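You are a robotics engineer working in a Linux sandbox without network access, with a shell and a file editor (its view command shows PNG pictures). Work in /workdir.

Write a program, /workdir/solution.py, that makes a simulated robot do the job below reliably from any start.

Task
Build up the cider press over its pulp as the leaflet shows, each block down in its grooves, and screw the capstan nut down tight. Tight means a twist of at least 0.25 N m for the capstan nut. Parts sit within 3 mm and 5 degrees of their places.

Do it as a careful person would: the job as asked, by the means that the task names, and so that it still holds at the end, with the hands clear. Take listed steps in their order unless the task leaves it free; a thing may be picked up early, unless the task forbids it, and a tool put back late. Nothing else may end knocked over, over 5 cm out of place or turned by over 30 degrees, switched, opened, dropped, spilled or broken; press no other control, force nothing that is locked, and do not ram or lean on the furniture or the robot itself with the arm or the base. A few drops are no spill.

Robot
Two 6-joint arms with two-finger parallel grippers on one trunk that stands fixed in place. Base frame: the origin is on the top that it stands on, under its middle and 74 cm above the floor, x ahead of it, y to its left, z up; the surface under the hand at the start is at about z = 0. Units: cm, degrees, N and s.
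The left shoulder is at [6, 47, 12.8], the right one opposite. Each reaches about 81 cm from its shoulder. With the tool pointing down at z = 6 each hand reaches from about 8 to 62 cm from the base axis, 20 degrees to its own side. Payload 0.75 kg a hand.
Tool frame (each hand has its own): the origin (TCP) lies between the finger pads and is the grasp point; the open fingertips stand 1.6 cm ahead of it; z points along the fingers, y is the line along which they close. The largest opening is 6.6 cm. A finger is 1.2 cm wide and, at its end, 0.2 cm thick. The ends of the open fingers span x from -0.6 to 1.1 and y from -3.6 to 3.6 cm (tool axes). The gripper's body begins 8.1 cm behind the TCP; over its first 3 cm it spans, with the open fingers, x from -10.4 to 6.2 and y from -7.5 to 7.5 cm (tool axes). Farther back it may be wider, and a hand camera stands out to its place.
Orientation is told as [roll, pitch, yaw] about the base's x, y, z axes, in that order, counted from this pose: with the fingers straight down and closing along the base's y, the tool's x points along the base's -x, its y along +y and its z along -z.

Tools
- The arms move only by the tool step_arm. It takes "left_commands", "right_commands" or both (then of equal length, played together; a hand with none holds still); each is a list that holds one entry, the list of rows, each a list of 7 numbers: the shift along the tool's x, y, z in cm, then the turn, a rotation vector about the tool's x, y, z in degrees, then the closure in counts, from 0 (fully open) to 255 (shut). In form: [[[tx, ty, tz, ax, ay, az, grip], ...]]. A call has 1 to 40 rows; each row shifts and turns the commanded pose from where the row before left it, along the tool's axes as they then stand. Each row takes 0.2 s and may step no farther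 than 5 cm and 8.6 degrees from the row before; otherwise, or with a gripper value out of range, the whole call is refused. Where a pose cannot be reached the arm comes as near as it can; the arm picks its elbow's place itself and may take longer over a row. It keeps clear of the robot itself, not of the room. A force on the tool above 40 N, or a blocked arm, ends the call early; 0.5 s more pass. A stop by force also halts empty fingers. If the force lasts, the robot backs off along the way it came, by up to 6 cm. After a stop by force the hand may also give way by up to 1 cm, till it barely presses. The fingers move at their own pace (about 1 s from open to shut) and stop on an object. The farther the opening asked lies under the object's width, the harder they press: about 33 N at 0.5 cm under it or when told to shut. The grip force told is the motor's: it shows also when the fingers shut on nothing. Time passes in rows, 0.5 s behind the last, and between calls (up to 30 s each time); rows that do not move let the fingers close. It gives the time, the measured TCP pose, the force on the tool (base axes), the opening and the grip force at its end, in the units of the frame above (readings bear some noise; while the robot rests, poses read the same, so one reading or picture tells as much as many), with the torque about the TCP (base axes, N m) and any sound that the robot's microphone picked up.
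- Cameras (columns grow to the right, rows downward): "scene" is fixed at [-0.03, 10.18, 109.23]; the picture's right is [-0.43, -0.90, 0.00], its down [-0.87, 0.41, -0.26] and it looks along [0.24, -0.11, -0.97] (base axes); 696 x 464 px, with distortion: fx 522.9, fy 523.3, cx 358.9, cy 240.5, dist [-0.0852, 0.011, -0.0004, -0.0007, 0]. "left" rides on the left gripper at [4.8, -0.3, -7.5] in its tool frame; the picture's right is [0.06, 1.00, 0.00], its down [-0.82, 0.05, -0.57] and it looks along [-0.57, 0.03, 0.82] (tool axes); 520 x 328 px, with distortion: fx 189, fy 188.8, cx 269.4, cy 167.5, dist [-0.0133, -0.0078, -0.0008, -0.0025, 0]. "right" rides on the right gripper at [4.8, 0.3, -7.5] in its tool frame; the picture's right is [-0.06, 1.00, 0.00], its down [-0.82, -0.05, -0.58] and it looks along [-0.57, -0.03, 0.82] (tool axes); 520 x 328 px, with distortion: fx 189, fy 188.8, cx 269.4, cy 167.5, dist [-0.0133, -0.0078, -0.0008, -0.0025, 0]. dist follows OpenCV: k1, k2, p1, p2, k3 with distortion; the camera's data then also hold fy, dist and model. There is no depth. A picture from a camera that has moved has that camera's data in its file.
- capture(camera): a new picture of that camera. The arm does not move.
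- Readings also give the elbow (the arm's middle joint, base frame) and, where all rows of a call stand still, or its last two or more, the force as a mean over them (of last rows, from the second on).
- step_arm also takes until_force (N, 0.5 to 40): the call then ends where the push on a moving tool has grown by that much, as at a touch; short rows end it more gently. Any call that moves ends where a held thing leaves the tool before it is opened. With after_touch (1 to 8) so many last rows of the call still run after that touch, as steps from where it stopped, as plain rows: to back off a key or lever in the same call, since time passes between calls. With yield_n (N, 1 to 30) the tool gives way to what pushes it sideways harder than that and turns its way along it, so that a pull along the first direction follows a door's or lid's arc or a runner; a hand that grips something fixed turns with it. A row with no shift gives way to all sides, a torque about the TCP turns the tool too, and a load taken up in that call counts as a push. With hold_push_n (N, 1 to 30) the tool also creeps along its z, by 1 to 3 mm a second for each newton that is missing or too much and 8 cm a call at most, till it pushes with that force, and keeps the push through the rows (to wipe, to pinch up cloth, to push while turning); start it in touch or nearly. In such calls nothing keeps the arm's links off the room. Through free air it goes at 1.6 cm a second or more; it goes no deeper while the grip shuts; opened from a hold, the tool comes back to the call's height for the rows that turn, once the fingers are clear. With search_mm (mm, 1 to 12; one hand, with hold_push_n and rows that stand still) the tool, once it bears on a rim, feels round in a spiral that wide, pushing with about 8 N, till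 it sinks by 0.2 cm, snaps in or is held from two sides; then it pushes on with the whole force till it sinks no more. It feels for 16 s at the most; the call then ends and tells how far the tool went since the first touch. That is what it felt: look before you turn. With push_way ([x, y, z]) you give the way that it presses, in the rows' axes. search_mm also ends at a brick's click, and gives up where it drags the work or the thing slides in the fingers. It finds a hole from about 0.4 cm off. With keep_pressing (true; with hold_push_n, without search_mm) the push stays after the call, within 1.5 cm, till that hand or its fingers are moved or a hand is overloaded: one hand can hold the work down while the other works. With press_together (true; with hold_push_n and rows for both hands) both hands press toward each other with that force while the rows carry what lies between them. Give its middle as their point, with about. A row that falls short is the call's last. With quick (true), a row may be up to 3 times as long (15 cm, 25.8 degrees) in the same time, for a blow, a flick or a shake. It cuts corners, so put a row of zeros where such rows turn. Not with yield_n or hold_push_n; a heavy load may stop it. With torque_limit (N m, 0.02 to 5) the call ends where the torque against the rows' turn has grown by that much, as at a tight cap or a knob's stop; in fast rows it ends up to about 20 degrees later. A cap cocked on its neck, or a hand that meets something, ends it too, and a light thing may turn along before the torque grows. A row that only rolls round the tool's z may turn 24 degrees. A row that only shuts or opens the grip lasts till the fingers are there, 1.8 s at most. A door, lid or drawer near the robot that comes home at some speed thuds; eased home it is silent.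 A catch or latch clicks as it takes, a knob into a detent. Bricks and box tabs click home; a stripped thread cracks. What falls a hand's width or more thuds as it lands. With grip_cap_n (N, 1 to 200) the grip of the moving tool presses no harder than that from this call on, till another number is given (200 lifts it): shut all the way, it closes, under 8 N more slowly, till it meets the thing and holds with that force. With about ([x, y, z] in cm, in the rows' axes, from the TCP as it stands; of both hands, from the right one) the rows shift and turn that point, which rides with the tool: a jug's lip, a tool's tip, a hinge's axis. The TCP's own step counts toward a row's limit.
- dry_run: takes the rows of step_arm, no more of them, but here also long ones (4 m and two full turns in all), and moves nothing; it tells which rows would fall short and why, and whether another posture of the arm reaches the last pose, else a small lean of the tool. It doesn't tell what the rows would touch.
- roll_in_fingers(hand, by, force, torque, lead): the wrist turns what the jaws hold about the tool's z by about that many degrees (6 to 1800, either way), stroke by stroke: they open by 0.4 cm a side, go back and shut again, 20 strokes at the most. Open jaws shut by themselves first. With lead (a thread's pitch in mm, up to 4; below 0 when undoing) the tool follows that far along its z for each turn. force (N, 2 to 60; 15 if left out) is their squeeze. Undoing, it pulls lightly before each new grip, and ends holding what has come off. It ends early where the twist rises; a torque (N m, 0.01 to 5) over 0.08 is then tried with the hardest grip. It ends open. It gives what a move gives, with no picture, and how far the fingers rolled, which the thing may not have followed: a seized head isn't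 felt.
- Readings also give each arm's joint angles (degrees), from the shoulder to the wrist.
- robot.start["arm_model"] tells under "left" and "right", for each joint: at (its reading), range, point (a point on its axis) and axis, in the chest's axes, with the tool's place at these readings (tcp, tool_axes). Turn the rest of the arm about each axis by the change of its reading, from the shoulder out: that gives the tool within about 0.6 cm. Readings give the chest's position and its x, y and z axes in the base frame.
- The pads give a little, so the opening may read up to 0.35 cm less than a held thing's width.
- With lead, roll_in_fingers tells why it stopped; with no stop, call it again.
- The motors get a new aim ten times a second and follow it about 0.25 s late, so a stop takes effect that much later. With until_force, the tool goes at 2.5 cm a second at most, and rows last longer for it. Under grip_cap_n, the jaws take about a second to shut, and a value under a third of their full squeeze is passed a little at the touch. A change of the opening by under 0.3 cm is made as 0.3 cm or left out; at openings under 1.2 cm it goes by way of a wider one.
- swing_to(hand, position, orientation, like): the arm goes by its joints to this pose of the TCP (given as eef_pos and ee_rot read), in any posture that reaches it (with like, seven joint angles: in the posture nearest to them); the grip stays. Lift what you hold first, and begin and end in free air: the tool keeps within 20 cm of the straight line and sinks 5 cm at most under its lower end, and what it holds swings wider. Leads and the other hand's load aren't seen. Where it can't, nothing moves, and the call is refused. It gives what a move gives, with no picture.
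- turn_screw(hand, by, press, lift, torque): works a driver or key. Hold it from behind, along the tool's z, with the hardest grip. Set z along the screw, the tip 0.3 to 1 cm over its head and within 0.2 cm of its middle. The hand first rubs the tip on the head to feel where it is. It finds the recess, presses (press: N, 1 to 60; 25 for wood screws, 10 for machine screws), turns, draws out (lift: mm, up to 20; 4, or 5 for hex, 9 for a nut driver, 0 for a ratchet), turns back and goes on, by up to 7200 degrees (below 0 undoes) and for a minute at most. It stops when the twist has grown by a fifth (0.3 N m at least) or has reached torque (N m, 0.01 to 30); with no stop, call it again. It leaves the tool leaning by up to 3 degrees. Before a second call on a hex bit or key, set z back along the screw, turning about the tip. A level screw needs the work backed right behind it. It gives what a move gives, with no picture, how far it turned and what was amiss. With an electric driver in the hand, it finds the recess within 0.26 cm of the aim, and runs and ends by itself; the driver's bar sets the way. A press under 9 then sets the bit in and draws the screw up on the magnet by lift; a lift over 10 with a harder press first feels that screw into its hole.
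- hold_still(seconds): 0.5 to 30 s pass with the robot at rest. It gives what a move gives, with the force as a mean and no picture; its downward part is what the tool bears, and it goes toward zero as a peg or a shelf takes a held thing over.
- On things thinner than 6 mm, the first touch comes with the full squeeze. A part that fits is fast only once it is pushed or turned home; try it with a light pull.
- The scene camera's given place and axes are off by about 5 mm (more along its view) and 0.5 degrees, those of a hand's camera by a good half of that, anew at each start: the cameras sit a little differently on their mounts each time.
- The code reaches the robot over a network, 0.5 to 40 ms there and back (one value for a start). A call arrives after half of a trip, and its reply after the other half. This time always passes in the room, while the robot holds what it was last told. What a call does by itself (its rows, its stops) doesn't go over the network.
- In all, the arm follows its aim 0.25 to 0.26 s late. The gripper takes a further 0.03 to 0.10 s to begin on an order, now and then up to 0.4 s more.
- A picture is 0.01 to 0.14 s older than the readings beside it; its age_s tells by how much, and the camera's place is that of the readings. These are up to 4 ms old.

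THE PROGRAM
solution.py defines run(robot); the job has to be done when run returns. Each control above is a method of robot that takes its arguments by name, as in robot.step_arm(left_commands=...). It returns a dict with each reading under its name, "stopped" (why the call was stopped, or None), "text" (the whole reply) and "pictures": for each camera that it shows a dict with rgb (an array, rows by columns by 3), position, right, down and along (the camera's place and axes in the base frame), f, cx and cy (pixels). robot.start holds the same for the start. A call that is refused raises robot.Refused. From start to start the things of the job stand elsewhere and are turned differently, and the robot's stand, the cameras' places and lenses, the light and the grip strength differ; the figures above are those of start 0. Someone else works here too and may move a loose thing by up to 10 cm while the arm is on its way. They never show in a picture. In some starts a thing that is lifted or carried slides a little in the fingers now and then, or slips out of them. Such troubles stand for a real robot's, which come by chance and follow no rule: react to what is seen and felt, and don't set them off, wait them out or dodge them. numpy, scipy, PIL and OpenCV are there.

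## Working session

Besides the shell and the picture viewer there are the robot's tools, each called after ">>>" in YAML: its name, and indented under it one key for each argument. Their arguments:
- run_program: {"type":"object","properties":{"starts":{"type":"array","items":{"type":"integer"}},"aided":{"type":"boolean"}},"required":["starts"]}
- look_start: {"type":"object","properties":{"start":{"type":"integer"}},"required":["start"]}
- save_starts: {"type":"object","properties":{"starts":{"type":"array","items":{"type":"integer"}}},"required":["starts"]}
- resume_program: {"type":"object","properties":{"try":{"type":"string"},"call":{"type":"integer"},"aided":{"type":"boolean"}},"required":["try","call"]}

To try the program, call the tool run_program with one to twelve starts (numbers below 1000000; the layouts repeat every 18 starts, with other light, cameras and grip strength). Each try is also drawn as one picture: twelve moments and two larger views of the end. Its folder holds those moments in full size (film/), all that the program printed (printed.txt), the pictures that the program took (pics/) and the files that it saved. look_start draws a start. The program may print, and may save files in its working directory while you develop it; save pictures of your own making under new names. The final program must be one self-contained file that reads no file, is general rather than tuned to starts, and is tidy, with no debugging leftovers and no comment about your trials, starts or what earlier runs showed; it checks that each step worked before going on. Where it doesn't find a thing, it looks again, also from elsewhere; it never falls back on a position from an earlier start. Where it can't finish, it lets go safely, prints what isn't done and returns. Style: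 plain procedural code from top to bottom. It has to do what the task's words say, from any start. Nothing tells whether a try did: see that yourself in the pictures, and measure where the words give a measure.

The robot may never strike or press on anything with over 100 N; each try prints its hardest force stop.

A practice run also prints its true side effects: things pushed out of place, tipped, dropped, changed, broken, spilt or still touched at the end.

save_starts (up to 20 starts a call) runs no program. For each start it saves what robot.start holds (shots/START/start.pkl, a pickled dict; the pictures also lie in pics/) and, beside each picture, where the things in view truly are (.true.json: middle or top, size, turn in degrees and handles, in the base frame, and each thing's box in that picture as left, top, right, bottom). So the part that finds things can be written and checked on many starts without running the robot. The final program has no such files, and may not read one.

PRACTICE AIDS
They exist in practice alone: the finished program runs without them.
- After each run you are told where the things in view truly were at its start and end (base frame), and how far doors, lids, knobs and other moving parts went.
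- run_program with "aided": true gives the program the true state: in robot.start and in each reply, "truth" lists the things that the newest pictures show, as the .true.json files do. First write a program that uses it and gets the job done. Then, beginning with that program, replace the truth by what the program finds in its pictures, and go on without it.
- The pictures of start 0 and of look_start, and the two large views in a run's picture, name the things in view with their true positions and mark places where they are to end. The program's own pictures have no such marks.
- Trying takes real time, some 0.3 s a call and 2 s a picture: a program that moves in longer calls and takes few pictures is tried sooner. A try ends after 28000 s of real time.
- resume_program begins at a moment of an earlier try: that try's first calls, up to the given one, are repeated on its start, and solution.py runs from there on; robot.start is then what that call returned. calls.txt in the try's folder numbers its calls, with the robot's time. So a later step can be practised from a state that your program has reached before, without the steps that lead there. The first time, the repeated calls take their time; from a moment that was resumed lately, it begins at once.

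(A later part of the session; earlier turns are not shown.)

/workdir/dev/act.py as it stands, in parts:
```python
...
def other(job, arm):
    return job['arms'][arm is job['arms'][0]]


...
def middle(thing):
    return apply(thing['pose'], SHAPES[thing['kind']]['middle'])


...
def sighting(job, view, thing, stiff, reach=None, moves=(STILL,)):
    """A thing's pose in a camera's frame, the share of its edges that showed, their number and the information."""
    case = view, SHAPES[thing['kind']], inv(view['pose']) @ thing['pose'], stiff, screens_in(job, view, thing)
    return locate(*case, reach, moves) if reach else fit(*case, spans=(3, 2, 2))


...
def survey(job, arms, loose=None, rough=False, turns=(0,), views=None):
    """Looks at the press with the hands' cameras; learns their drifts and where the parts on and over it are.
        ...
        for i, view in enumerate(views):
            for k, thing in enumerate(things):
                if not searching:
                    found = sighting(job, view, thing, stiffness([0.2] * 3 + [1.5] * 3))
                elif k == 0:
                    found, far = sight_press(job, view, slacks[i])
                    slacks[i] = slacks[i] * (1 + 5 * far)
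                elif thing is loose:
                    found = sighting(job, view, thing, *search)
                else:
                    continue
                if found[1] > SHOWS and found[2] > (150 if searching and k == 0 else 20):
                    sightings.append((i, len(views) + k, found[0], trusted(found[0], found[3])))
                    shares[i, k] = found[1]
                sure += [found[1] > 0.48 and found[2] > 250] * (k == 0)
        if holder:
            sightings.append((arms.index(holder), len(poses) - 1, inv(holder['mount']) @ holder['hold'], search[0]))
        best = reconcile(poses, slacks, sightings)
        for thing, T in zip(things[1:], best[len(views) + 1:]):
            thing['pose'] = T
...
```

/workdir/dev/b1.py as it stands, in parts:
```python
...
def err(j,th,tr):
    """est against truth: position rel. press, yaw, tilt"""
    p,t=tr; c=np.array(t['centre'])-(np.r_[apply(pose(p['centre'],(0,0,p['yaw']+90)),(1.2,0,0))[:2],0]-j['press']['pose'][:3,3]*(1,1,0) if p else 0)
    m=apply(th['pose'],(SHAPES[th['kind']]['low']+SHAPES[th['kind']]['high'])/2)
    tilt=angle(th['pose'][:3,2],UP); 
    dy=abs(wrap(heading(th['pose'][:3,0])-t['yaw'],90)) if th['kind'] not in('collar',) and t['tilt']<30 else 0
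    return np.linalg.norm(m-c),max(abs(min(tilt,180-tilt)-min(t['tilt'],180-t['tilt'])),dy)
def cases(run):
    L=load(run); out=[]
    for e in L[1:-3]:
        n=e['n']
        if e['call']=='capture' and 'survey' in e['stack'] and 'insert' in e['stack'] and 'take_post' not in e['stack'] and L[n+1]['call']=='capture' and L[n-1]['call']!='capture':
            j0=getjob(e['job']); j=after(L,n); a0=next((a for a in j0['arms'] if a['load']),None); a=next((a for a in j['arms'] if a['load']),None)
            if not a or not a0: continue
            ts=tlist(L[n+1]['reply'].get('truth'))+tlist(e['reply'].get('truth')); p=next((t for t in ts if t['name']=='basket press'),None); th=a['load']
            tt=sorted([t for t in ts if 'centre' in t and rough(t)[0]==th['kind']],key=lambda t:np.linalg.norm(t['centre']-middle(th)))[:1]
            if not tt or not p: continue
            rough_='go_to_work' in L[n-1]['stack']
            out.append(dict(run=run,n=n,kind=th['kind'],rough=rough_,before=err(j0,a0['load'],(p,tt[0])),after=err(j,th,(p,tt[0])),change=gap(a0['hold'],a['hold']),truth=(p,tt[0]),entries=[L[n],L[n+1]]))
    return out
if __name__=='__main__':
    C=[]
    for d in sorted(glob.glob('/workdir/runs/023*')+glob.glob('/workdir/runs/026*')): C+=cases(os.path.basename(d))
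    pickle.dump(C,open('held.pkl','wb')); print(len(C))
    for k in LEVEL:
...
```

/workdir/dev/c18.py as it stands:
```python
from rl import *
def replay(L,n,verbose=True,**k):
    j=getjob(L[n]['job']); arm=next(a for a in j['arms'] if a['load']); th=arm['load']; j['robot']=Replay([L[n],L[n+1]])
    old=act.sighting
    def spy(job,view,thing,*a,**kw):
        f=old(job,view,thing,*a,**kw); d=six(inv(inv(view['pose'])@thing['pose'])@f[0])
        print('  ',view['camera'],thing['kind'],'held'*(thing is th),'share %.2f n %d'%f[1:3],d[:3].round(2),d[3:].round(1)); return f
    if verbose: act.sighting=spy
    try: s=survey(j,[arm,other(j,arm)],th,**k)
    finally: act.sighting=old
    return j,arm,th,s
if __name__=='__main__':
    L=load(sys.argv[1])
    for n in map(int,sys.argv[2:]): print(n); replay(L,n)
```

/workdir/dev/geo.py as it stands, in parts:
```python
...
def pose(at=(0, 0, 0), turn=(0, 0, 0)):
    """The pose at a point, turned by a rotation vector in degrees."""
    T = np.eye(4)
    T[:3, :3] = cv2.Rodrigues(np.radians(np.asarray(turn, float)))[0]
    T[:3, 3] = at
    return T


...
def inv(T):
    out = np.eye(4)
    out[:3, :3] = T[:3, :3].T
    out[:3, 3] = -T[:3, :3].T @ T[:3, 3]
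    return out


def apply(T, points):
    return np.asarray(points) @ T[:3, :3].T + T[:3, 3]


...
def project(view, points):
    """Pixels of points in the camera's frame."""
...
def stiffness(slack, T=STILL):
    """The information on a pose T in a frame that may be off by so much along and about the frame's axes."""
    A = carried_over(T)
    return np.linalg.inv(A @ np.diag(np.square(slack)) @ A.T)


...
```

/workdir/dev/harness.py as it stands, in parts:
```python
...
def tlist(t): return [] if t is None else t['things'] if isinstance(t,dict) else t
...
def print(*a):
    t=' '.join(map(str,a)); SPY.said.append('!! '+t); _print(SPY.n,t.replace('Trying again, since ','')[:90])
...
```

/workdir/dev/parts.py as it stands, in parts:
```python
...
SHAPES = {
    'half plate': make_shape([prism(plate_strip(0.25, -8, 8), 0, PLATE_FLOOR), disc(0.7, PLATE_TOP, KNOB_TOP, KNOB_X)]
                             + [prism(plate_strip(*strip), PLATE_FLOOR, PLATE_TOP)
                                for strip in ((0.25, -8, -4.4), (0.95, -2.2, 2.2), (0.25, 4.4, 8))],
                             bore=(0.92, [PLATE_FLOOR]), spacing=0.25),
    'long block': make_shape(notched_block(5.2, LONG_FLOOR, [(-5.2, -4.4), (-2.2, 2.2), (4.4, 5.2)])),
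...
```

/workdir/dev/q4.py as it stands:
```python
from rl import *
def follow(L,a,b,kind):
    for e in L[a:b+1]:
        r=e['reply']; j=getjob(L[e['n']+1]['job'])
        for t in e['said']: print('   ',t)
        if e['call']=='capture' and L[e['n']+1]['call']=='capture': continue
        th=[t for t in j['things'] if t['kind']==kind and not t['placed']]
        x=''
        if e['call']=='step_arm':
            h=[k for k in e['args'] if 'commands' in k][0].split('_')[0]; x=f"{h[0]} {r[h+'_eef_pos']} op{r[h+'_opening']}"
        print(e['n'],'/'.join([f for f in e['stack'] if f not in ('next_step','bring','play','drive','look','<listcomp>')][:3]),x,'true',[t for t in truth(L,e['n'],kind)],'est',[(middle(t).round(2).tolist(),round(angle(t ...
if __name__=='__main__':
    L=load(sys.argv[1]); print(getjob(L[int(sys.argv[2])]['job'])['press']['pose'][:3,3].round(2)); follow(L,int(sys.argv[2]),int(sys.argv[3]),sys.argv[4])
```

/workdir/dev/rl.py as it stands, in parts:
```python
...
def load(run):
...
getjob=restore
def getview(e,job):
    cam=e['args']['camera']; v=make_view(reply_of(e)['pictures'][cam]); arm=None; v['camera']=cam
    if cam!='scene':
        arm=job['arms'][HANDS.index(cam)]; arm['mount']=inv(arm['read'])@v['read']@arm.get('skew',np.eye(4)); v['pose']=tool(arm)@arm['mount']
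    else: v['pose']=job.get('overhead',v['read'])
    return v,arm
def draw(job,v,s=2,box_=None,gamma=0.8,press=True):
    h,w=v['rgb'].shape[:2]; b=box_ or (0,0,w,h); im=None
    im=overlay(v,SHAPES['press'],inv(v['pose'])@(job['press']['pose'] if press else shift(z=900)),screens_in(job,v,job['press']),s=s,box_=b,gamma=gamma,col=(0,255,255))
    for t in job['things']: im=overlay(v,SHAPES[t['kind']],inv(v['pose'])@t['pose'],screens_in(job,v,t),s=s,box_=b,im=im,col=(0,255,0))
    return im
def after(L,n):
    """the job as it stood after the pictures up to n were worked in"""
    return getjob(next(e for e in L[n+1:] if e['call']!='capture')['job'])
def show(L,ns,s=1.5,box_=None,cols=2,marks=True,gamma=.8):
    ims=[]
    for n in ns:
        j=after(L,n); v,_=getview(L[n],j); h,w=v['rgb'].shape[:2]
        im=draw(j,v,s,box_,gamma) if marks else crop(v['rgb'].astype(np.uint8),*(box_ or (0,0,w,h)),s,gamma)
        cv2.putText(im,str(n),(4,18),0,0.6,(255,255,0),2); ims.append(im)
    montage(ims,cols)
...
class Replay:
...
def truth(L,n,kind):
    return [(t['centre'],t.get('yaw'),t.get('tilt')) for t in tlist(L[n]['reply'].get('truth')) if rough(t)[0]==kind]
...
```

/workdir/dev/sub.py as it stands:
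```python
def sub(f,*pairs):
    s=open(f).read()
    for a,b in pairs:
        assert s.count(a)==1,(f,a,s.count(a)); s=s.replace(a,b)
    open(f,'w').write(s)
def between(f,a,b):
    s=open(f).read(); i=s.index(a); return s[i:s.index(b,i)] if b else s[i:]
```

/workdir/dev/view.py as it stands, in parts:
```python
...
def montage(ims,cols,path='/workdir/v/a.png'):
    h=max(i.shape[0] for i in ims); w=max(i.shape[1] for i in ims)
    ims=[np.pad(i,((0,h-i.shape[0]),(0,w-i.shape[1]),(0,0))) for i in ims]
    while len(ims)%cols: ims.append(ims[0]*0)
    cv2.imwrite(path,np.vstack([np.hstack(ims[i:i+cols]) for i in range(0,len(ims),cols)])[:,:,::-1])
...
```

View /workdir/v/a.png

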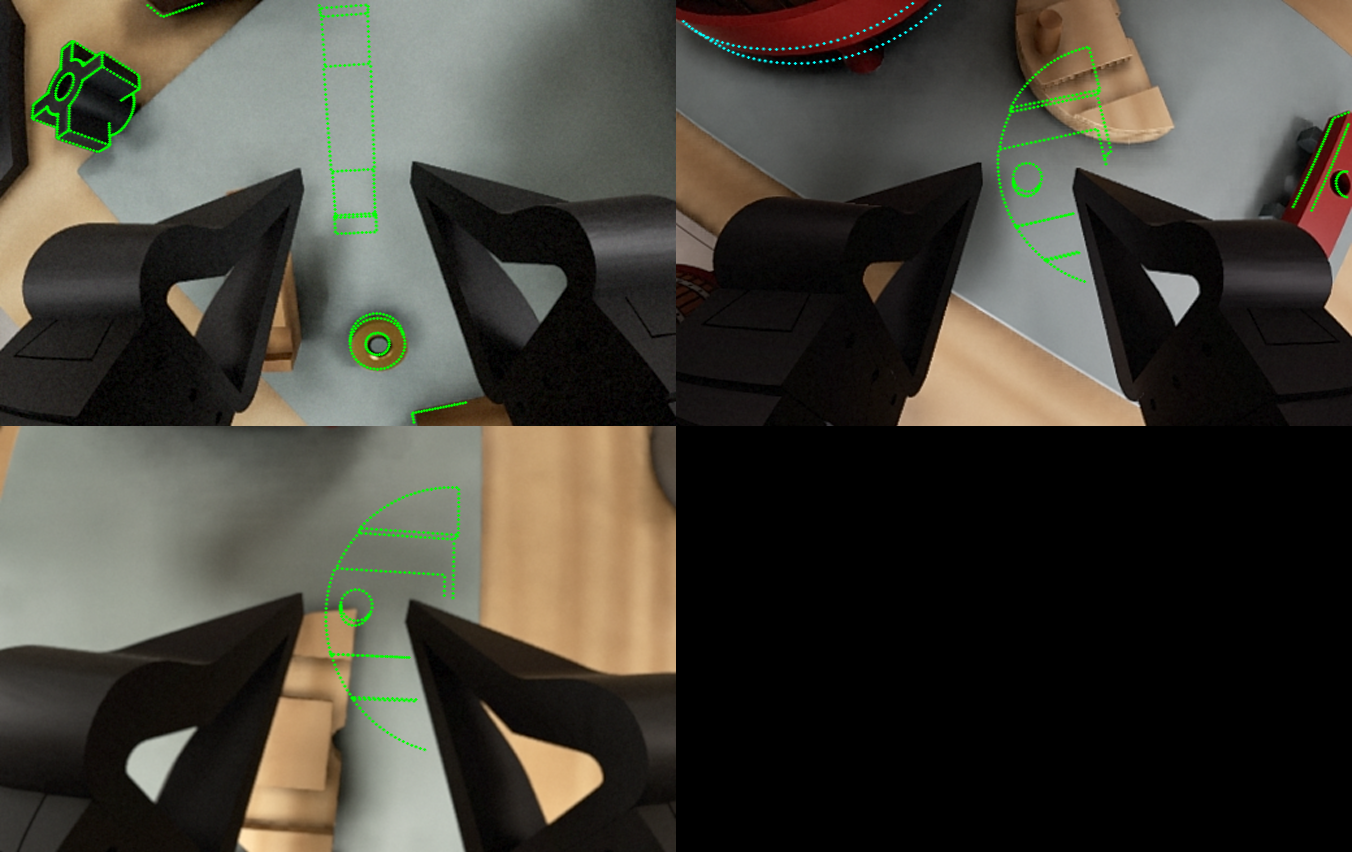

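```bash
cd /workdir/dev; export OPENBLAS_NUM_THREADS=1; python3 rl.py 026:97 026:106 | cut -c1-260 | grep -v "^ approach.*->" | head -40; python3 c17.py 026:97 335 418 | grep -v line_up | cut -c1-170 | head -60
```

```text
== 026_start97
 find_pre@1 take_pos@4
 approach@138 take@140 lift@145 regard_l@146
!! Trying again, since DROP dark block.
 approach@181 take@185 lift@189 regard_l@190 set_down(R dark block)@191
 approach@290 take@292 lift@297 regard_l@298
!! Trying again, since DROP nut.
 approach@302 take@306 lift@310 regard_l@311 pass_ove@312
!! Trying again, since the nut slipped out of the right hand.
 free_han@313
 approach@314 take@320 lift@324 regard_l@325 pass_ove@326 insert(L nut)@341 0.03/0.39 0.02/0.39 0.03/0.37 0.04/0.34 0.06/0.38 0.12/0.44 0.04/0.39 0.09/0.32 0.06/0.39 0.08/0.43
!! Trying again, since the nut does not go in.
 free_han@419
!! The press is built up and the nut is tight (0.66 N m).
 @534
== 026_start106
 find_pre@1 take_pos@4
 approach@33 take@35 lift@39 regard_l@40 insert(L half plate)@41
!! Trying again, since the half plate slipped out of the left hand.
 free_han@44
 approach@45 take@49 lift@53 regard_l@54 set_down(L half plate)@55
 approach@90 take@92 lift@96 regard_l@97
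!! Trying again, since DROP long block over the press.
 approach@103 take@105 lift@109 regard_l@110 insert(R long block)@111
!! Trying again, since the right hand is held back.
 free_han@116
 approach@126 take@128 lift@132 regard_l@133 insert(R long block)@134
!! Trying again, since the right hand is held back.
 free_han@141
 approach@151 take@155 lift@160
!! Trying again, since the long block slipped out of the right hand.
 free_han@161
 approach@162 take@164 lift@168 regard_l@169 pass_ove@170
!! Trying again, since the right hand has no room to watch the press.
 free_han@184
 approach@355 take@357 lift@361 regard_l@362
!! Trying again, since DROP collar.
!! The press is built up and the nut is tight (0.60 N m).
 @524
335 pass_ov [-22.11 -10.55  -8.29] [-19.3 -89.1  -4.6] T[-14.5  20.2  13.5] y180 t90  hold 
336 pass_ov [-22.17 -10.54  -8.12] [-19.3 -88.8  -4.8] T[-14.4  20.3  13.7] y179 t90 F[ 3  2 -4] op5.74 hold 
337 pass_ov [-22.18 -10.51  -8.26] [-18.7 -89.   -5.1] T[-14.4  20.3  13.7] y180 t90  hold 
338 pass_ov [-22.08 -10.45  -8.18] [-18.4 -89.3  -4.9] T[-14.3  20.2  13.8] y-179 t90  hold 
339 pass_ov [-22.08 -10.45  -8.16] [-18.5 -89.3  -5. ] T[-14.3  20.2  13.8] y-179 t90  hold 
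340 pass_ov [-22.13 -10.44  -8.05] [-18.8 -88.6  -4.6] T[-14.3  20.2  13.8] y-179 t90  hold [-0.   0.1 -0.   0.4  0.4 -0.7]
341 go_to_w [-22.13 -10.45  -7.99] [-18.7 -88.6  -4.7] T[-14.3  20.2  13.8] y-178 t90  hold 
342 go_to_w [-22.13 -10.45  -7.99] [-18.7 -88.6  -4.7] T[-14.3  20.2  13.8] y-178 t90  hold [-0.   0.1 -0.   0.4  0.4 -0.7]
343 go_to_w [0.14 0.09 1.82] [ 0.4 -0.4  0.8] T[ 1.3  0.  25.5] y-164 t1 F[-10  14  -9] op5.74 hold 
345 survey [0.2  0.29 2.07] [ 0.5 -0.5  0.5] T[ 1.3  0.  25.5] y-164 t1  hold [-0.2  0.2 -0.1  0.4  1.1 -0.5]
352 survey [-0.1   0.16  0.94] [-1.1  0.1 -1.7] T[ 1.1 -0.2 24.4] y-166 t1  hold [-0.2  0.2 -0.1  0.6  1.1 -0.3]
356 heave [-0.01 -0.04  0.38] [-0.8  0.4 -1.7] T[ 1.2 -0.3 23.8] y-166 t0 F[-2  3  6] op5.74 hold 
358 survey [-0.03 -0.01  0.39] [-0.6  0.2 -1.9] T[ 1.2 -0.3 23.8] y-166 t0  hold [-0.2  0.2 -0.2  0.6  1.4 -0.2]
    0.03/0.39
359 heave [-0.05  0.08  0.78] [-0.9  0.1 -1.8] T[ 1.2 -0.2 24.2] y-166 t1 F[ 6 -8 -5] op5.74 hold 
360 heave [-0.03 -0.02  0.38] [-0.7  0.2 -1.8] T[ 1.3 -0.3 23.8] y-166 t1 F[-8 11  0] op5.74 hold 
362 survey [ 0.01 -0.    0.39] [-0.6  0.3 -1.5] T[ 1.3 -0.3 23.8] y-166 t1  hold [-0.2  0.2 -0.2  0.5  1.4 -0.3]
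    0.02/0.39
363 heave [0.02 0.1  0.81] [-0.8  0.2 -1.5] T[ 1.2 -0.2 24.2] y-166 t1 F[ 6 -9 -3] op5.74 hold 
364 heave [0.01 0.01 0.38] [-0.5  0.5 -1.5] T[ 1.2 -0.3 23.8] y-166 t0 F[-9 16 -4] op5.74 hold 
366 survey [0.01 0.01 0.37] [-0.5  0.4 -1.4] T[ 1.2 -0.3 23.8] y-166 t0  hold [-0.2  0.2 -0.2  0.3  1.5 -0.4]
    0.03/0.37
367 heave [0.03 0.16 0.97] [-0.9  0.2 -1.3] T[ 1.2 -0.2 24.4] y-166 t1 F[ 10 -14   3] op5.74 hold 
372 heave [0.02 0.02 0.35] [-0.3  0.3 -2.9] T[ 1.3 -0.3 23.8] y-168 t0 F[-10  15  -4] op5.74 hold 
374 survey [-0.    0.03  0.34] [-0.3  0.4 -2.8] T[ 1.3 -0.3 23.8] y-168 t0  hold [-0.2  0.2 -0.1  0.5  1.6 -0.4]
    0.04/0.34
375 heave [-0.01  0.13  0.99] [-1.   0.1 -2.8] T[ 1.2 -0.2 24.4] y-168 t1 F[ 13 -17   6] op5.74 hold 
376 heave [ 0.06 -0.02  0.36] [-0.3  0.4 -2.8] T[ 1.3 -0.3 23.8] y-168 t0 F[-11  14  -4] op5.74 hold 
378 survey [0.05 0.01 0.38] [-0.2  0.4 -2.7] T[ 1.3 -0.3 23.8] y-168 t0  hold [-0.2  0.2 -0.2  0.6  1.8 -0.4]
    0.06/0.38
379 heave [0.11 0.07 0.77] [-0.5  0.3 -2.6] T[ 1.3 -0.3 24.2] y-168 t0 F[ 5 -8 -3] op5.74 hold 
385 heave [ 0.04 -0.13  0.47] [-0.2  0.2 -3.8] T[ 1.3 -0.5 23.9] y-169 t0 F[-10  16  -4] op5.74 hold 
387 survey [-0.01 -0.13  0.44] [-0.3  0.2 -3.8] T[ 1.3 -0.5 23.9] y-169 t0  hold [-0.2  0.1 -0.2  0.7  1.9 -0.5]
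    0.12/0.44
388 heave [-0.03 -0.03  1.04] [-0.9  0.  -3.8] T[ 1.3 -0.4 24.5] y-169 t0 F[  8 -13   1] op5.74 hold 
391 heave [ 0.02 -0.02  0.4 ] [-0.1  0.2 -3.7] T[ 1.3 -0.4 23.9] y-169 t0 F[-2  3  4] op5.74 hold 
393 survey [ 0.04 -0.01  0.39] [-0.2  0.1 -3.5] T[ 1.3 -0.4 23.9] y-169 t0  hold [-0.2  0.2 -0.1  0.6  1.9 -0.4]
    0.04/0.39
394 heave [0.02 0.2  0.83] [-0.6 -0.  -3.6] T[ 1.2 -0.2 24.3] y-169 t0 F[  7 -11   0] op5.74 hold 
397 heave [-0.02  0.08  0.31] [-0.5  0.2 -3.5] T[ 1.3 -0.3 23.8] y-169 t0 F[-6  8  0] op5.74 hold 
399 survey [0.01 0.08 0.32] [-0.3  0.1 -3.5] T[ 1.3 -0.3 23.8] y-169 t0  hold [-0.2  0.2 -0.2  0.5  2.1 -0.4]
    0.09/0.32
400 heave [0.03 0.2  1.04] [-1.  -0.  -3.5] T[ 1.3 -0.2 24.5] y-169 t0 F[ 10 -14   3] op5.74 hold 
407 heave [ 0.07 -0.    0.4 ] [-0.7  0.  -3.5] T[ 1.3 -0.4 23.9] y-169 t0 F[0 2 6] op5.74 hold 
409 survey [ 0.06 -0.03  0.39] [-0.9  0.  -3.1] T[ 1.3 -0.4 23.9] y-169 t0  hold [-0.2  0.2 -0.1  0.5  2.1 -0.4]
    0.06/0.39
410 heave [0.01 0.19 1.02] [-1.4 -0.2 -3. ] T[ 1.2 -0.1 24.4] y-169 t1 F[  8 -10   0] op5.74 hold 
415 heave [-0.01 -0.11  0.42] [0.  0.2 0.5] T[ 1.3 -0.5 23.9] y-165 t1 F[-9 14 -4] op5.74 hold 
417 survey [ 0.02 -0.07  0.43] [0.5 0.2 0.4] T[ 1.3 -0.5 23.9] y-165 t1  hold [-0.2  0.2 -0.1  0.5  2.3 -0.3]
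    0.08/0.43
418 heave [ 0.06 -0.06  0.9 ] [-0.  -0.   0.4] T[ 1.3 -0.5 24.4] y-165 t0 F[  8 -11   0] op5.74 hold 
```

```bash
cd /workdir/dev; export OPENBLAS_NUM_THREADS=1; python3 c18.py 026:97 361 | grep -E "press|nut"; python3 -c "
from rl import *
L=load('026:97'); ims=[]
for n in (361,362):
    j=after(L,n); v,_=getview(L[n],j); th=next(a['load'] for a in j['arms'] if a['load']); c=project(v,apply(inv(v['pose']),middle(th))).astype(int)
    ims.append(draw(j,v,1.25)); r=65 if n==361 else 45
    ims.append(cv2.resize(draw(j,v,650/(2*r*1.585),(max(0,c[0]-int(r*1.585)),max(0,c[1]-r+10),c[0]+int(r*1.585),c[1]+r+10)),(650,410)))
montage(ims,2)"
```

```text
   left press  share 0.61 n 126 [-0.05  0.29  0.03] [-0.3 -0.2  0.2]
   left nut held share 0.61 n 278 [ 0.05 -0.01  0.  ] [-0.1 -0.   0.2]
   right press  share 0.61 n 1106 [ 0.02 -0.01 -0.  ] [-0.1  0.  -0. ]
   right nut held share 0.62 n 291 [ 0.05  0.31 -0.04] [1.5 0.1 0.2]
   left press  share 0.40 n 131 [-0.08  0.15  0.01] [ 1.  -0.1 -0.1]
   left nut held share 0.61 n 278 [ 0.   -0.01 -0.  ] [-0.1 -0.1  0.1]
   right press  share 0.61 n 1106 [ 0.   -0.01 -0.  ] [-0.1 -0.   0. ]
   right nut held share 0.61 n 291 [ 0.02  0.1  -0.02] [ 0.5  0.  -0. ]
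```

View /workdir/v/a.png

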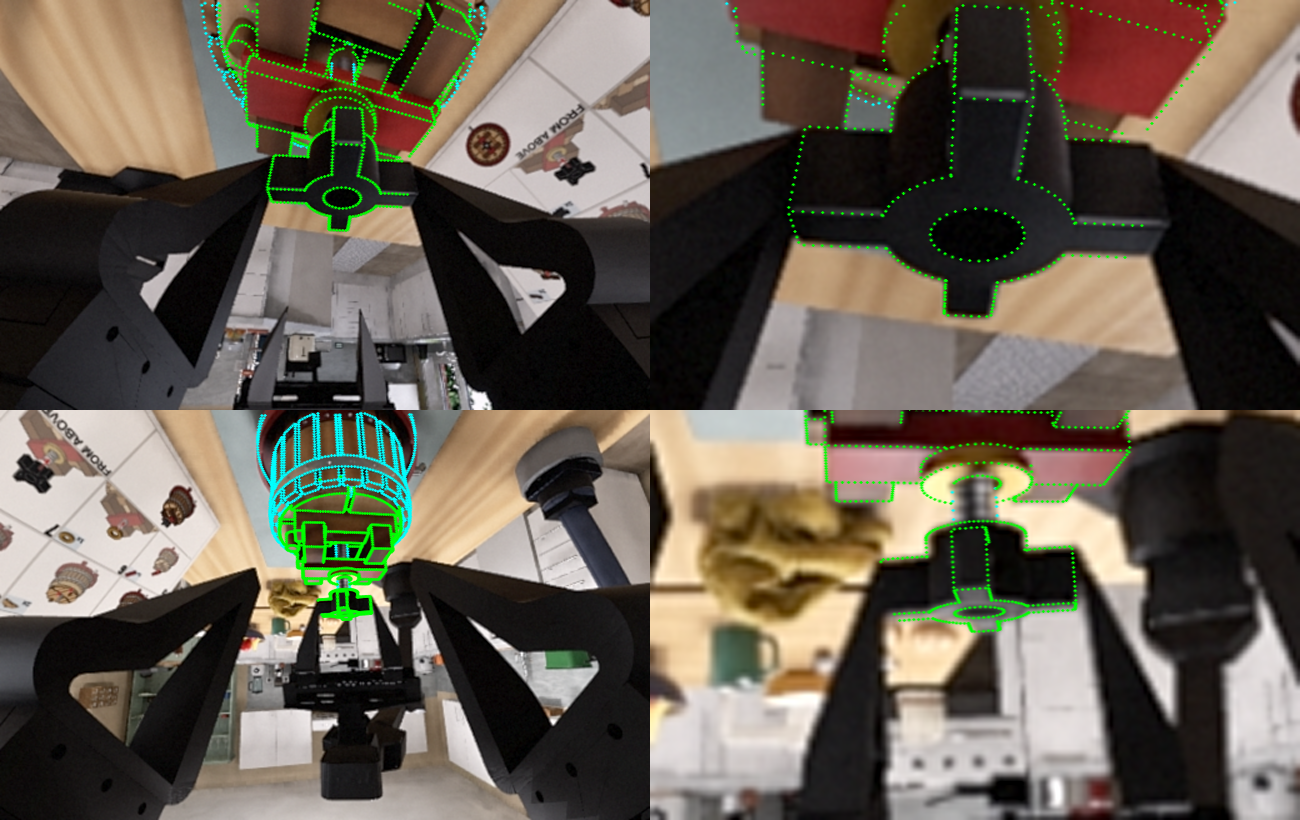

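```bash
cd /workdir/dev; cat > b3.py <<'EOF'
from b1 import *
import multiprocessing as mp,time,inspect
C=pickle.load(open('held.pkl','rb'))
SRC=inspect.getsource(act.survey); SRC2=inspect.getsource(act.sighting)
def variant(*pairs):
    s=SRC+SRC2
    for a,b in pairs: assert a in s,a; s=s.replace(a,b)
    return s
V={'base':variant(),
 'n60':variant(("(150 if searching and k == 0 else 20)","((150 if found[1] < 0.5 else 60) if searching and k == 0 else 20)")),
 'wide':variant(("spans=(3, 2, 2)","spans=(6, 4, 2) if thing['kind'] != 'press' and thing['placed'] and np.linalg.norm((view['pose'] - thing['pose'])[:3, 3]) < 19 else (3, 2, 2)")),
 'bar':variant(("                else:\n                    continue","                elif thing['kind'] == 'thrust bar':\n                    found = sighting(job, view, thing, stiffness(slacks[i]), 2.5 * slacks[i][0])\n                else:\n                    continue")),
}
V['both']=variant(("(150 if searching and k == 0 else 20)","((150 if found[1] < 0.5 else 60) if searching and k == 0 else 20)"),("                else:\n                    continue","                elif thing['kind'] == 'thrust bar':\n                    found = sighting(job, view, thing, stiffness(slacks[i]), 2.5 * slacks[i][0])\n                else:\n                    continue"))
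def one(a):
    c,v=a; exec(V[v],act.__dict__)
    j=getjob(c['entries'][0]['job']); arm=next(a for a in j['arms'] if a['load']); th=arm['load']; j['robot']=Replay(c['entries'])
    try: act.survey(j,[arm,other(j,arm)],th,rough=c['rough'])
    except Trouble: return 9,99
    p,t=c['truth']; cc=np.array(t['centre'])-(np.r_[apply(pose(p['centre'],(0,0,p['yaw']+90)),(1.2,0,0))[:2],0]-j['press']['pose'][:3,3]*(1,1,0))
    return np.linalg.norm((apply(th['pose'],(SHAPES[th['kind']]['low']+SHAPES[th['kind']]['high'])/2)-cc)[:2]),err(j,th,c['truth'])[1]
if __name__=='__main__':
    S=[c for c in C if c['run'].startswith('026') and c['kind'] in ('nut','collar')]; print(len(S))
    with mp.Pool(2) as p:
        for v in sys.argv[1:]:
            t=time.time(); R=np.array(p.map(one,[(c,v) for c in S]))
            for k in ('collar','nut'): print(v,k,np.percentile(R[[c['kind']==k for c in S]],[50,75,90,100],axis=0).T.round(2).tolist(),round(time.time()-t))
EOF
export OPENBLAS_NUM_THREADS=1; timeout 570 python3 b3.py base n60 wide bar
```

```text
67
base collar [[0.07, 0.09, 0.11, 0.11], [2.09, 3.33, 4.78, 9.97]] 90
base nut [[0.13, 0.32, 0.39, 0.48], [0.87, 1.52, 2.1, 2.6]] 90
n60 collar [[0.07, 0.09, 0.11, 0.11], [2.09, 3.33, 4.78, 9.97]] 98
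n60 nut [[0.08, 0.13, 0.2, 0.48], [0.86, 1.04, 1.6, 2.6]] 98
wide collar [[0.07, 0.09, 0.11, 0.11], [2.1, 3.31, 4.8, 9.98]] 101
wide nut [[0.13, 0.32, 0.39, 0.41], [0.86, 1.51, 1.95, 2.35]] 101
bar collar [[0.06, 0.09, 0.11, 0.11], [2.23, 3.49, 4.89, 9.94]] 109
bar nut [[0.07, 0.09, 0.11, 0.17], [0.82, 1.06, 1.64, 2.53]] 109
```

```bash
cd /workdir/dev; export OPENBLAS_NUM_THREADS=1; python3 - <<'EOF'
from sub import *
sub('act.py',("""                    found = sighting(job, view, thing, *search)
""","""                    found = sighting(job, view, thing, *search)
                elif thing['kind'] == 'thrust bar' and not shares[i, 0]:
                    found = sighting(job, view, thing, stiffness(slacks[i]), 2.5 * slacks[i][0])
"""))
EOF
sed -i 's/^V={.base.:variant(),/V={"base":variant()}\nif 0: V={/; s/^V\[.both.\]/if 0: V["both"]/' b3.py; timeout 570 python3 b3.py base; python3 c17.py 026:106 104 116 | cut -c1-170;  python3 c17.py 026:106 134 141 | cut -c1-170
```

```text
67
base collar [[0.07, 0.09, 0.11, 0.11], [2.09, 3.33, 4.78, 9.97]] 94
base nut [[0.06, 0.08, 0.11, 0.17], [0.83, 1.06, 1.6, 2.42]] 94
108 take [-11.51 -10.24 -13.89] [-0.4 -0.   6.7] T[-10.3 -13.5   2.4] y7 t0 F[ 0 -4  2] op1.91 hold 
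109 lift [-11.53 -10.4   -9.59] [-0.1  0.1  6.4] T[-10.3 -13.6   6.7] y7 t0 F[ 0  1 -9] op1.91 hold 
110 regard_ [-11.52 -10.36  -9.5 ] [-0.2 -0.7  7. ] T[-10.3 -13.6   6.7] y7 t0  hold [-0.1 -0.  -0.2  0.1  0.6 -0.6]
111 go_to_w [-0.12  0.05  3.1 ] [-0.5 -0.1 -0. ] T[ 1.1 -3.2 19.3] y0 t1 F[ -4 -12  -3] op1.91 hold 
113 survey [-0.1   0.11  3.06] [-0.6  0.8 -0.1] T[ 1.1 -3.2 19.3] y0 t1  hold [-0.1 -0.  -0.1 -0.2 -0.2 -0.9]
114 line_up [-0.11  0.22  2.56] [ 2.6 -0.9  0.5] T[ 1.1 -3.2 18.9] y0 t4 F[ 1  9 13] op1.91 hold 
115 line_up [-0.07  0.24  2.52] [ 1.5 -1.9  0.7] T[ 1.1 -3.1 18.9] y0 t3 F[-4 -9 14] op1.91 hold 
    !! Trying again, since the right hand is held back.
116 free_ha [-0.16  0.06  3.7 ] [ 0.4 -0.9  0.7] T[ 1.  -3.3 20. ] y0 t2 F[ -3 -11  -6] op1.91 hold 
134 go_to_w [-0.08  0.1   3.13] [-0.3 -0.2 -0.1] T[ 1.1 -3.2 19.4] y0 t0 F[ -3 -13  -4] op1.88 hold 
136 survey [-0.12  0.09  3.01] [ 0.  -0.2 -0.1] T[ 1.1 -3.2 19.4] y0 t0  hold [-0.  -0.  -0.1 -0.2  0.3 -0.5]
137 line_up [-0.06  0.2   2.38] [ 2.7 -1.   0.2] T[ 1.1 -3.1 18.9] y0 t3 F[ 1 11 13] op1.88 hold 
138 line_up [-0.46  0.23  1.11] [ 0.4 -0.9  0.8] T[ 0.3 -3.1 19.4] y0 t31 F[-3 -3  7] op1.88 hold 
139 line_up [-0.46  0.21  1.1 ] [ 1.  -0.3  0.6] T[ 0.3 -3.1 19.4] y0 t31 F[ 1 14  8] op1.88 hold 
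140 line_up [ 0.52 -0.51  0.89] [ 0.7 -0.1 -0.8] T[ 1.3 -3.8 19.2] y-1 t31 F[ -4 -10  -3] op1.88 hold 
    !! Trying again, since the right hand is held back.
141 free_ha [ 0.7  -0.69  2.79] [ 0.3  0.1 -1.1] T[ 1.5 -4.  21.1] y-2 t31 F[ -6 -14  -6] op1.88 hold 
```

```bash
cd /workdir/dev; export OPENBLAS_NUM_THREADS=1; python3 -c "
from rl import *
L=load('026:106')
for n in (96,102,113,136,160,210):
    while not L[n]['reply'].get('truth'): n+=1
    print(n,[(t['name'][:12],t['centre'],t['yaw'],t['tilt']) for t in tlist(L[n]['reply']['truth']) if 'centre' in t and (t['centre'][2]>13 or 'long' in t['name'])])
show(L,[112,113],s=1.3)"; python3 q4.py 026:106 97 104 'long block' | cut -c1-230
```

```text
96 [('half plate', [25.4, 0.5, 15.5], 90.0, 0), ('half plate', [32.6, 0.5, 15.5], -90.0, 0), ('long block', [17.5, -12.9, 2.4], 7.0, 0), ('long block', [40.0, -27.4, 6.7], -71.0, 0), ('cider press ', [58.9, -2.4, 13.3], -91.0, 0)]
102 [('half plate', [25.4, 0.5, 15.5], 90.0, 0), ('half plate', [32.6, 0.5, 15.5], -90.0, 0), ('long block', [17.5, -12.9, 2.4], 7.0, 0), ('long block', [28.0, -5.5, 16.5], -104.0, 90), ('cider press ', [58.9, -2.4, 13.3], -91.0, 0)]
113 [('half plate', [25.4, 0.5, 15.5], 90.0, 0), ('half plate', [32.6, 0.5, 15.5], -90.0, 0), ('long block', [28.9, -2.7, 19.3], 0.0, 1), ('long block', [28.0, -5.5, 16.5], -104.0, 90), ('cider press ', [58.9, -2.4, 13.3], -91.0, 0)]
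136 [('half plate', [25.4, 0.5, 15.5], 90.0, 0), ('half plate', [32.6, 0.5, 15.5], -90.0, 0), ('long block', [28.9, -2.7, 19.4], 0.0, 0), ('long block', [28.1, -5.5, 16.5], -104.0, 90), ('cider press ', [58.9, -2.4, 13.3], -91.0, 0)]
160 [('half plate', [25.4, 0.4, 15.5], 90.0, 0), ('half plate', [32.6, 0.5, 15.5], -90.0, 0), ('long block', [35.0, -17.4, 2.4], 0.0, 0), ('long block', [39.9, -12.1, 2.1], -157.0, 90), ('cider press ', [58.9, -2.4, 13.3], -91.0, 0)]
210 [('half plate', [25.4, 0.4, 15.5], 90.0, 0), ('half plate', [32.6, 0.5, 15.5], -90.0, 0), ('long block', [35.0, -17.4, 2.4], 0.0, 0), ('long block', [29.0, 3.8, 17.1], 180.0, 1), ('cider press ', [58.9, -2.4, 13.3], -91.0, 0)]
[28.69  0.15 14.8 ]
97 regard_load/regard_load  true [([17.5, -12.9, 2.4], 7.0, 0), ([40.0, -27.4, 6.7], -71.0, 0)] est [([39.82, -27.91, 6.67], 1), ([17.27, -13.36, 2.4], 4)]
98 regard_load/make_way/take_post l [34.04, 10.24, 26.04] op6.57 true [([17.5, -12.9, 2.4], 7.0, 0), ([40.1, -27.4, 6.8], -71.0, 0)] est [([39.86, -27.86, 6.76], 1), ([17.27, -13.36, 2.4], 4)]
99 regard_load/make_way/take_post  true [([17.5, -12.9, 2.4], 7.0, 0), ([40.1, -27.4, 6.8], -71.0, 0)] est [([39.86, -27.86, 6.76], 1), ([17.27, -13.36, 2.4], 4)]
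100 regard_load/travel r [31.41, -5.69, 21.36] op1.91 true [([17.5, -12.9, 2.4], 7.0, 0), ([29.4, -4.5, 20.6], -44.0, 20)] est [([29.2, -4.95, 20.51], 21), ([17.27, -13.36, 2.4], 4)]
101 regard_load/set_grip r [31.42, -5.68, 21.37] op6.6 true [([17.5, -12.9, 2.4], 7.0, 0), ([28.0, -5.5, 16.5], -104.0, 90)] est [([17.27, -13.36, 2.4], 4)]
102 regard_load  true [([17.5, -12.9, 2.4], 7.0, 0), ([28.0, -5.5, 16.5], -104.0, 90)] est [([17.27, -13.36, 2.4], 4)]
    !! Trying again, since DROP long block over the press.
103 approach/travel r [11.61, -13.15, 9.97] op4.59 true [([17.5, -12.9, 2.4], 7.0, 0), ([28.0, -5.5, 16.5], -104.0, 90)] est [([17.27, -13.36, 2.4], 4)]
104 approach/look_about  true [([17.5, -12.9, 2.4], 7.0, 0), ([28.0, -5.5, 16.5], -104.0, 90)] est [([17.17, -13.44, 2.43], 0)]
```

View /workdir/v/a.png

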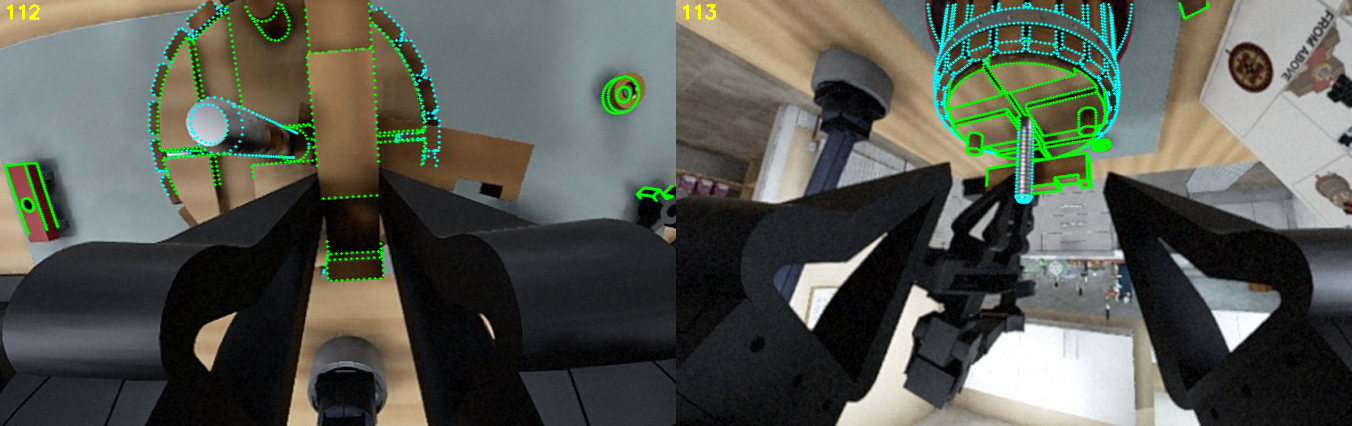

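```bash
cd /workdir/dev; export OPENBLAS_NUM_THREADS=1; cat > c21.py <<'EOF'
from rl import *
for d in sorted(sum((glob.glob(f'/workdir/runs/{r}*') for r in sys.argv[1:]),[])):
    try: L=load(os.path.basename(d))
    except Exception: continue
    for e in L[2:]:
        for t in e.get('said',[]):
            if 'slipped out' in t:
                n=e['n']-1; kind=t.split('since the ')[1].split(' slipped')[0]; r=L[n]['reply']; h='left' if 'left' in t else 'right'; p=np.array(r[h+'_eef_pos'])
                m=n+1
                while m<len(L)-1 and not truth(L,m,kind): m+=1
                tt=min(truth(L,m,kind),key=lambda x:np.hypot(*(np.array(x[0])-p)[:2]),default=None)
                print(os.path.basename(d),n,kind,[s for s in L[n]['stack'] if s not in('next_step','bring','drive','play')][:3],'hand',p.round(0),'->',tt)
EOF
python3 c21.py 020 021 022 023 024 025 026 | cut -c1-170
```

```text
021_start42 73 long block ['pick', 'glide'] hand [ 21. -14.   8.] -> ([23.8, -14.4, 2.4], 11.0, 0)
021_start42 265 collar ['pick', 'glide'] hand [ 38. -29.   8.] -> ([37.9, -30.7, 2.4], -88.0, 0)
021_start42 305 nut ['insert', 'travel'] hand [22. -7. 23.] -> ([12.3, -7.1, 1.2], -166.0, 180)
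023_start56 46 half plate ['insert', 'travel'] hand [47. 16. 19.] -> ([46.4, 19.2, 2.9], -97.0, 0)
023_start57 43 half plate ['insert', 'travel'] hand [50. 21. 21.] -> ([49.1, 20.3, 2.9], -111.0, 0)
023_start62 128 long block ['glide'] hand [ 47. -29.   9.] -> ([47.8, -28.0, 2.4], -125.0, 0)
023_start62 199 dark block ['insert', 'travel'] hand [ 42. -10.  20.] -> ([42.6, -13.4, 5.9], -121.0, 90)
023_start66 217 dark block ['glide'] hand [14.  4.  6.] -> ([13.5, 7.2, 1.3], 93.0, 0)
023_start71 299 collar ['insert', 'heave'] hand [33. -0. 24.] -> ([33.8, 0.8, 22.4], 107.0, 47)Traceback (most recent call last):
  File "/workdir/dev/c21.py", line 8, in <module>
    n=e['n']-1; kind=t.split('since the ')[1].split(' slipped')[0]; r=L[n]['reply']; h='left' if 'left' in t else 'right'; p=np.array(r[h+'_eef_pos'])
                     ~~~~~~~~~~~~~~~~~~~~~^^^
IndexError: list index out of range
```

```bash
cd /workdir/dev; export OPENBLAS_NUM_THREADS=1; sed -i "s/if 'slipped out' in t:/if 'slipped out' in t and 'since the ' in t:/" c21.py; python3 c21.py 024 025 026 | cut -c1-170; python3 rl.py 026:90 026:91 026:99 | cut -c1-200 | uniq | head -90
```

```text
026_start100 355 thrust bar ['lift', 'draw_back', 'glide'] hand [32. 30.  8.] -> ([31.1, 30.0, 2.7], -5.0, 0)
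026_start106 43 half plate ['insert', 'go_to_work', 'travel'] hand [39. 15. 18.] -> ([39.6, 13.5, 2.9], 82.0, 0)
026_start106 160 long block ['lift', 'draw_back', 'glide'] hand [ 31. -17.   8.] -> ([35.0, -17.4, 2.4], 0.0, 0)
026_start96 14 half plate ['lift', 'draw_back', 'glide'] hand [18. 23.  9.] -> ([19.0, 22.6, 2.9], 23.0, 0)
026_start97 312 nut ['pass_over', 'travel'] hand [ 34. -28.  12.] -> ([31.9, -34.3, 2.3], 89.0, 180)
== 026_start90
 find_pre@1 take_pos@4
 approach@8 take@10 lift@14 regard_l@15
!! Trying again, since DROP half plate.
 approach@19 take@21 lift@25 regard_l@26 insert(L half plate)@27 0.12/0.19 -> 0.10/-0.04
 approach@49 take@53 lift@57 regard_l@58 insert(L half plate)@59 0.11/1.25 0.19/0.14 0.14/0.14 -> 0.17/0.02
 approach@90 take@92 lift@96 regard_l@97 insert(R long block)@98 0.11/0.08 0.02/0.07 -> 0.10/0.02
 approach@122 take@124 lift@128 regard_l@129 insert(R long block)@130 0.01/0.51 0.14/0.42 0.10/0.23 -> 0.14/0.02
 approach@173 take@175 lift@179 regard_l@180 insert(R dark block)@181 0.03/0.13 -> 0.04/0.08
 approach@200 take@202 lift@206 regard_l@207 insert(R dark block)@208 0.04/0.26 -> 0.02/-0.00
 approach@227 take@229 lift@238 regard_l@239 insert(L thrust bar)@240 0.14/-0.09 0.04/0.02 -> 0.12/0.10
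 approach@266 take@270 lift@274 regard_l@275
!! Trying again, since DROP collar over the press.
 approach@281
!! Trying again, since no collar is to be seen.
!! Trying again, since the collar does not lie as it seemed.
 take@387
!! Trying again, since the collar is not where it was.
 approach@389
!! Trying again, since the collar does not lie as it seemed.
 take@440
!! Trying again, since the collar is not where it was.
 approach@442
!! Trying again, since the collar does not lie as it seemed.
!! Trying again, since no collar is to be seen.
 leave@540
!! Not done: a collar is not in its place, a nut is not in its place, the nut is not tight.
 @542
== 026_start91
 find_pre@1 take_pos@4
 approach@8 take@10 lift@14 regard_l@15 insert(L half plate)@16 0.16/0.07 0.12/0.00 -> 0.15/-0.01
 approach@41 take@43 lift@47 regard_l@48 insert(L half plate)@49 0.10/0.15 -> 0.11/0.02
 approach@66 take@68 lift@72 regard_l@73 insert(R long block)@74 0.15/0.54 0.05/0.05 -> 0.08/0.05
 approach@100 take@102 lift@106 regard_l@107 insert(R long block)@108 0.07/0.15 -> 0.06/0.01
 approach@128 take@130 lift@134 regard_l@135
!! Trying again, since DROP dark block.
 approach@139 take@141 lift@145 regard_l@146 set_down(R dark block)@147
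 approach@156 take@158 lift@162 regard_l@163 insert(R dark block)@164 0.06/0.04 -> 0.10/0.05
 approach@183 take@185 lift@190 regard_l@191 insert(R dark block)@192 0.02/0.07 -> 0.01/0.04
 approach@209 take@211 lift@215 regard_l@216
!! Trying again, since DROP thrust bar over the press.
 approach@222 take@229 lift@233 regard_l@234 insert(L thrust bar)@235 0.15/0.11 0.07/0.55 0.12/0.55 0.05/0.56 0.11/0.54 0.11/0.54 0.11/0.57 0.03/0.57 0.03/0.55 0.16/0.63 0.12/0.65
!! Trying again, since the thrust bar does not go in.
 free_han@299
 approach@309 take@311 lift@315 regard_l@316 insert(L thrust bar)@317 0.09/-0.16 0.10/0.52 0.11/0.62 0.07/0.56 0.08/0.53 0.06/0.57 0.13/0.55 0.12/0.58 0.09/0.52 0.17/0.53 0.06/0.55
!! Trying again, since the thrust bar does not go in.
 free_han@379
 approach@390 take@392 lift@396 regard_l@397 insert(L thrust bar)@398 0.06/0.09 0.09/0.58 0.14/0.59 0.09/0.61 0.09/0.54 0.10/0.55 0.14/0.57 0.19/0.56 0.12/0.59 0.14/0.57 0.07/0.61
!! Trying again, since the thrust bar does not go in.
 free_han@467
 approach@477 take@479 lift@483 regard_l@484 insert(L thrust bar)@485 0.12/0.01 0.11/0.52 0.08/0.50 0.10/0.53 0.17/0.55 0.06/0.54 0.08/0.55 0.06/0.56 0.13/0.54 0.15/0.59 0.06/0.56
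!! Trying again, since the thrust bar does not go in.
 free_han@542
 approach@552 take@554 lift@558 regard_l@559 insert(L thrust bar)@560 0.10/0.21 0.06/0.76 0.14/0.62 0.22/0.65 0.08/0.62 0.11/0.65 0.19/0.68 0.13/0.72 0.17/0.69 0.20/0.62 0.08/0.64
!! Trying again, since the thrust bar does not go in.
 free_han@628
 approach@638 take@640 lift@644 regard_l@645 insert(L thrust bar)@646 0.25/0.69 0.15/0.52 0.19/0.24 0.21/0.56 0.19/0.54 0.19/0.51 0.10/0.57 0.15/0.57 0.13/0.56 0.14/0.57 0.14/0.58 0.11/0.63 0.14/0.60
!! Trying again, since the thrust bar does not go in.
 free_han@725
 approach@735 take@737 lift@741 regard_l@742 insert(L thrust bar)@743 0.12/0.45 0.23/0.43 0.19/0.28 0.12/0.59 0.11/0.59 0.08/0.60 0.06/0.55 0.16/0.52 0.09/0.51 0.16/0.53 0.18/0.56 0.15/0.54 0.16/0.52
!! Trying again, since the thrust bar does not go in.
 free_han@818
 approach@828 take@830 lift@835 regard_l@836 insert(L thrust bar)@837 0.13/0.22 0.11/0.53 0.15/0.56 0.11/0.50 0.11/0.52 0.13/0.52 0.10/0.55 0.12/0.57 0.13/0.53 0.07/0.53 0.09/0.55
!! Trying again, since the thrust bar does not go in.
 leave@898
!! Not done: a thrust bar is not in its place, a collar is not in its place, a nut is not in its place, the nut is not tight.
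 @910
== 026_start99
 find_pre@1 take_pos@4
 approach@8 take@10 lift@15 regard_l@16
!! Trying again, since DROP half plate over the press.
 approach@20 take@22
!! Trying again, since the half plate is not where it was.
 approach@24 take@28 lift@32 regard_l@33 insert(L half plate)@34
!! Trying again, since the left hand is held back.
 free_han@39
 approach@49 take@51 lift@55 regard_l@56 insert(L half plate)@57
!! Trying again, since the left hand is held back.
 free_han@62
!! Trying again, since the left hand is held back.
!! Trying again, since the left arm was stopped: stopped in row 3 (left hand): the force on the tool passed its limit at 40 N (the readings are from after the stop); the commanded pose is now the meas
 approach@90 take@92 lift@96 regard_l@97 insert(L half plate)@98
!! Trying again, since the left hand is held back.
 free_han@103
 approach@113 take@115 lift@120 regard_l@121 insert(L half plate)@122
!! Trying again, since the left hand is held back.
 leave@128
!! Not done: a half plate is not in its place, a half plate is not in its place, a long block is not in its place, a long block is not in its place, a dark block is not in its place, a dark block is n
 @140
```

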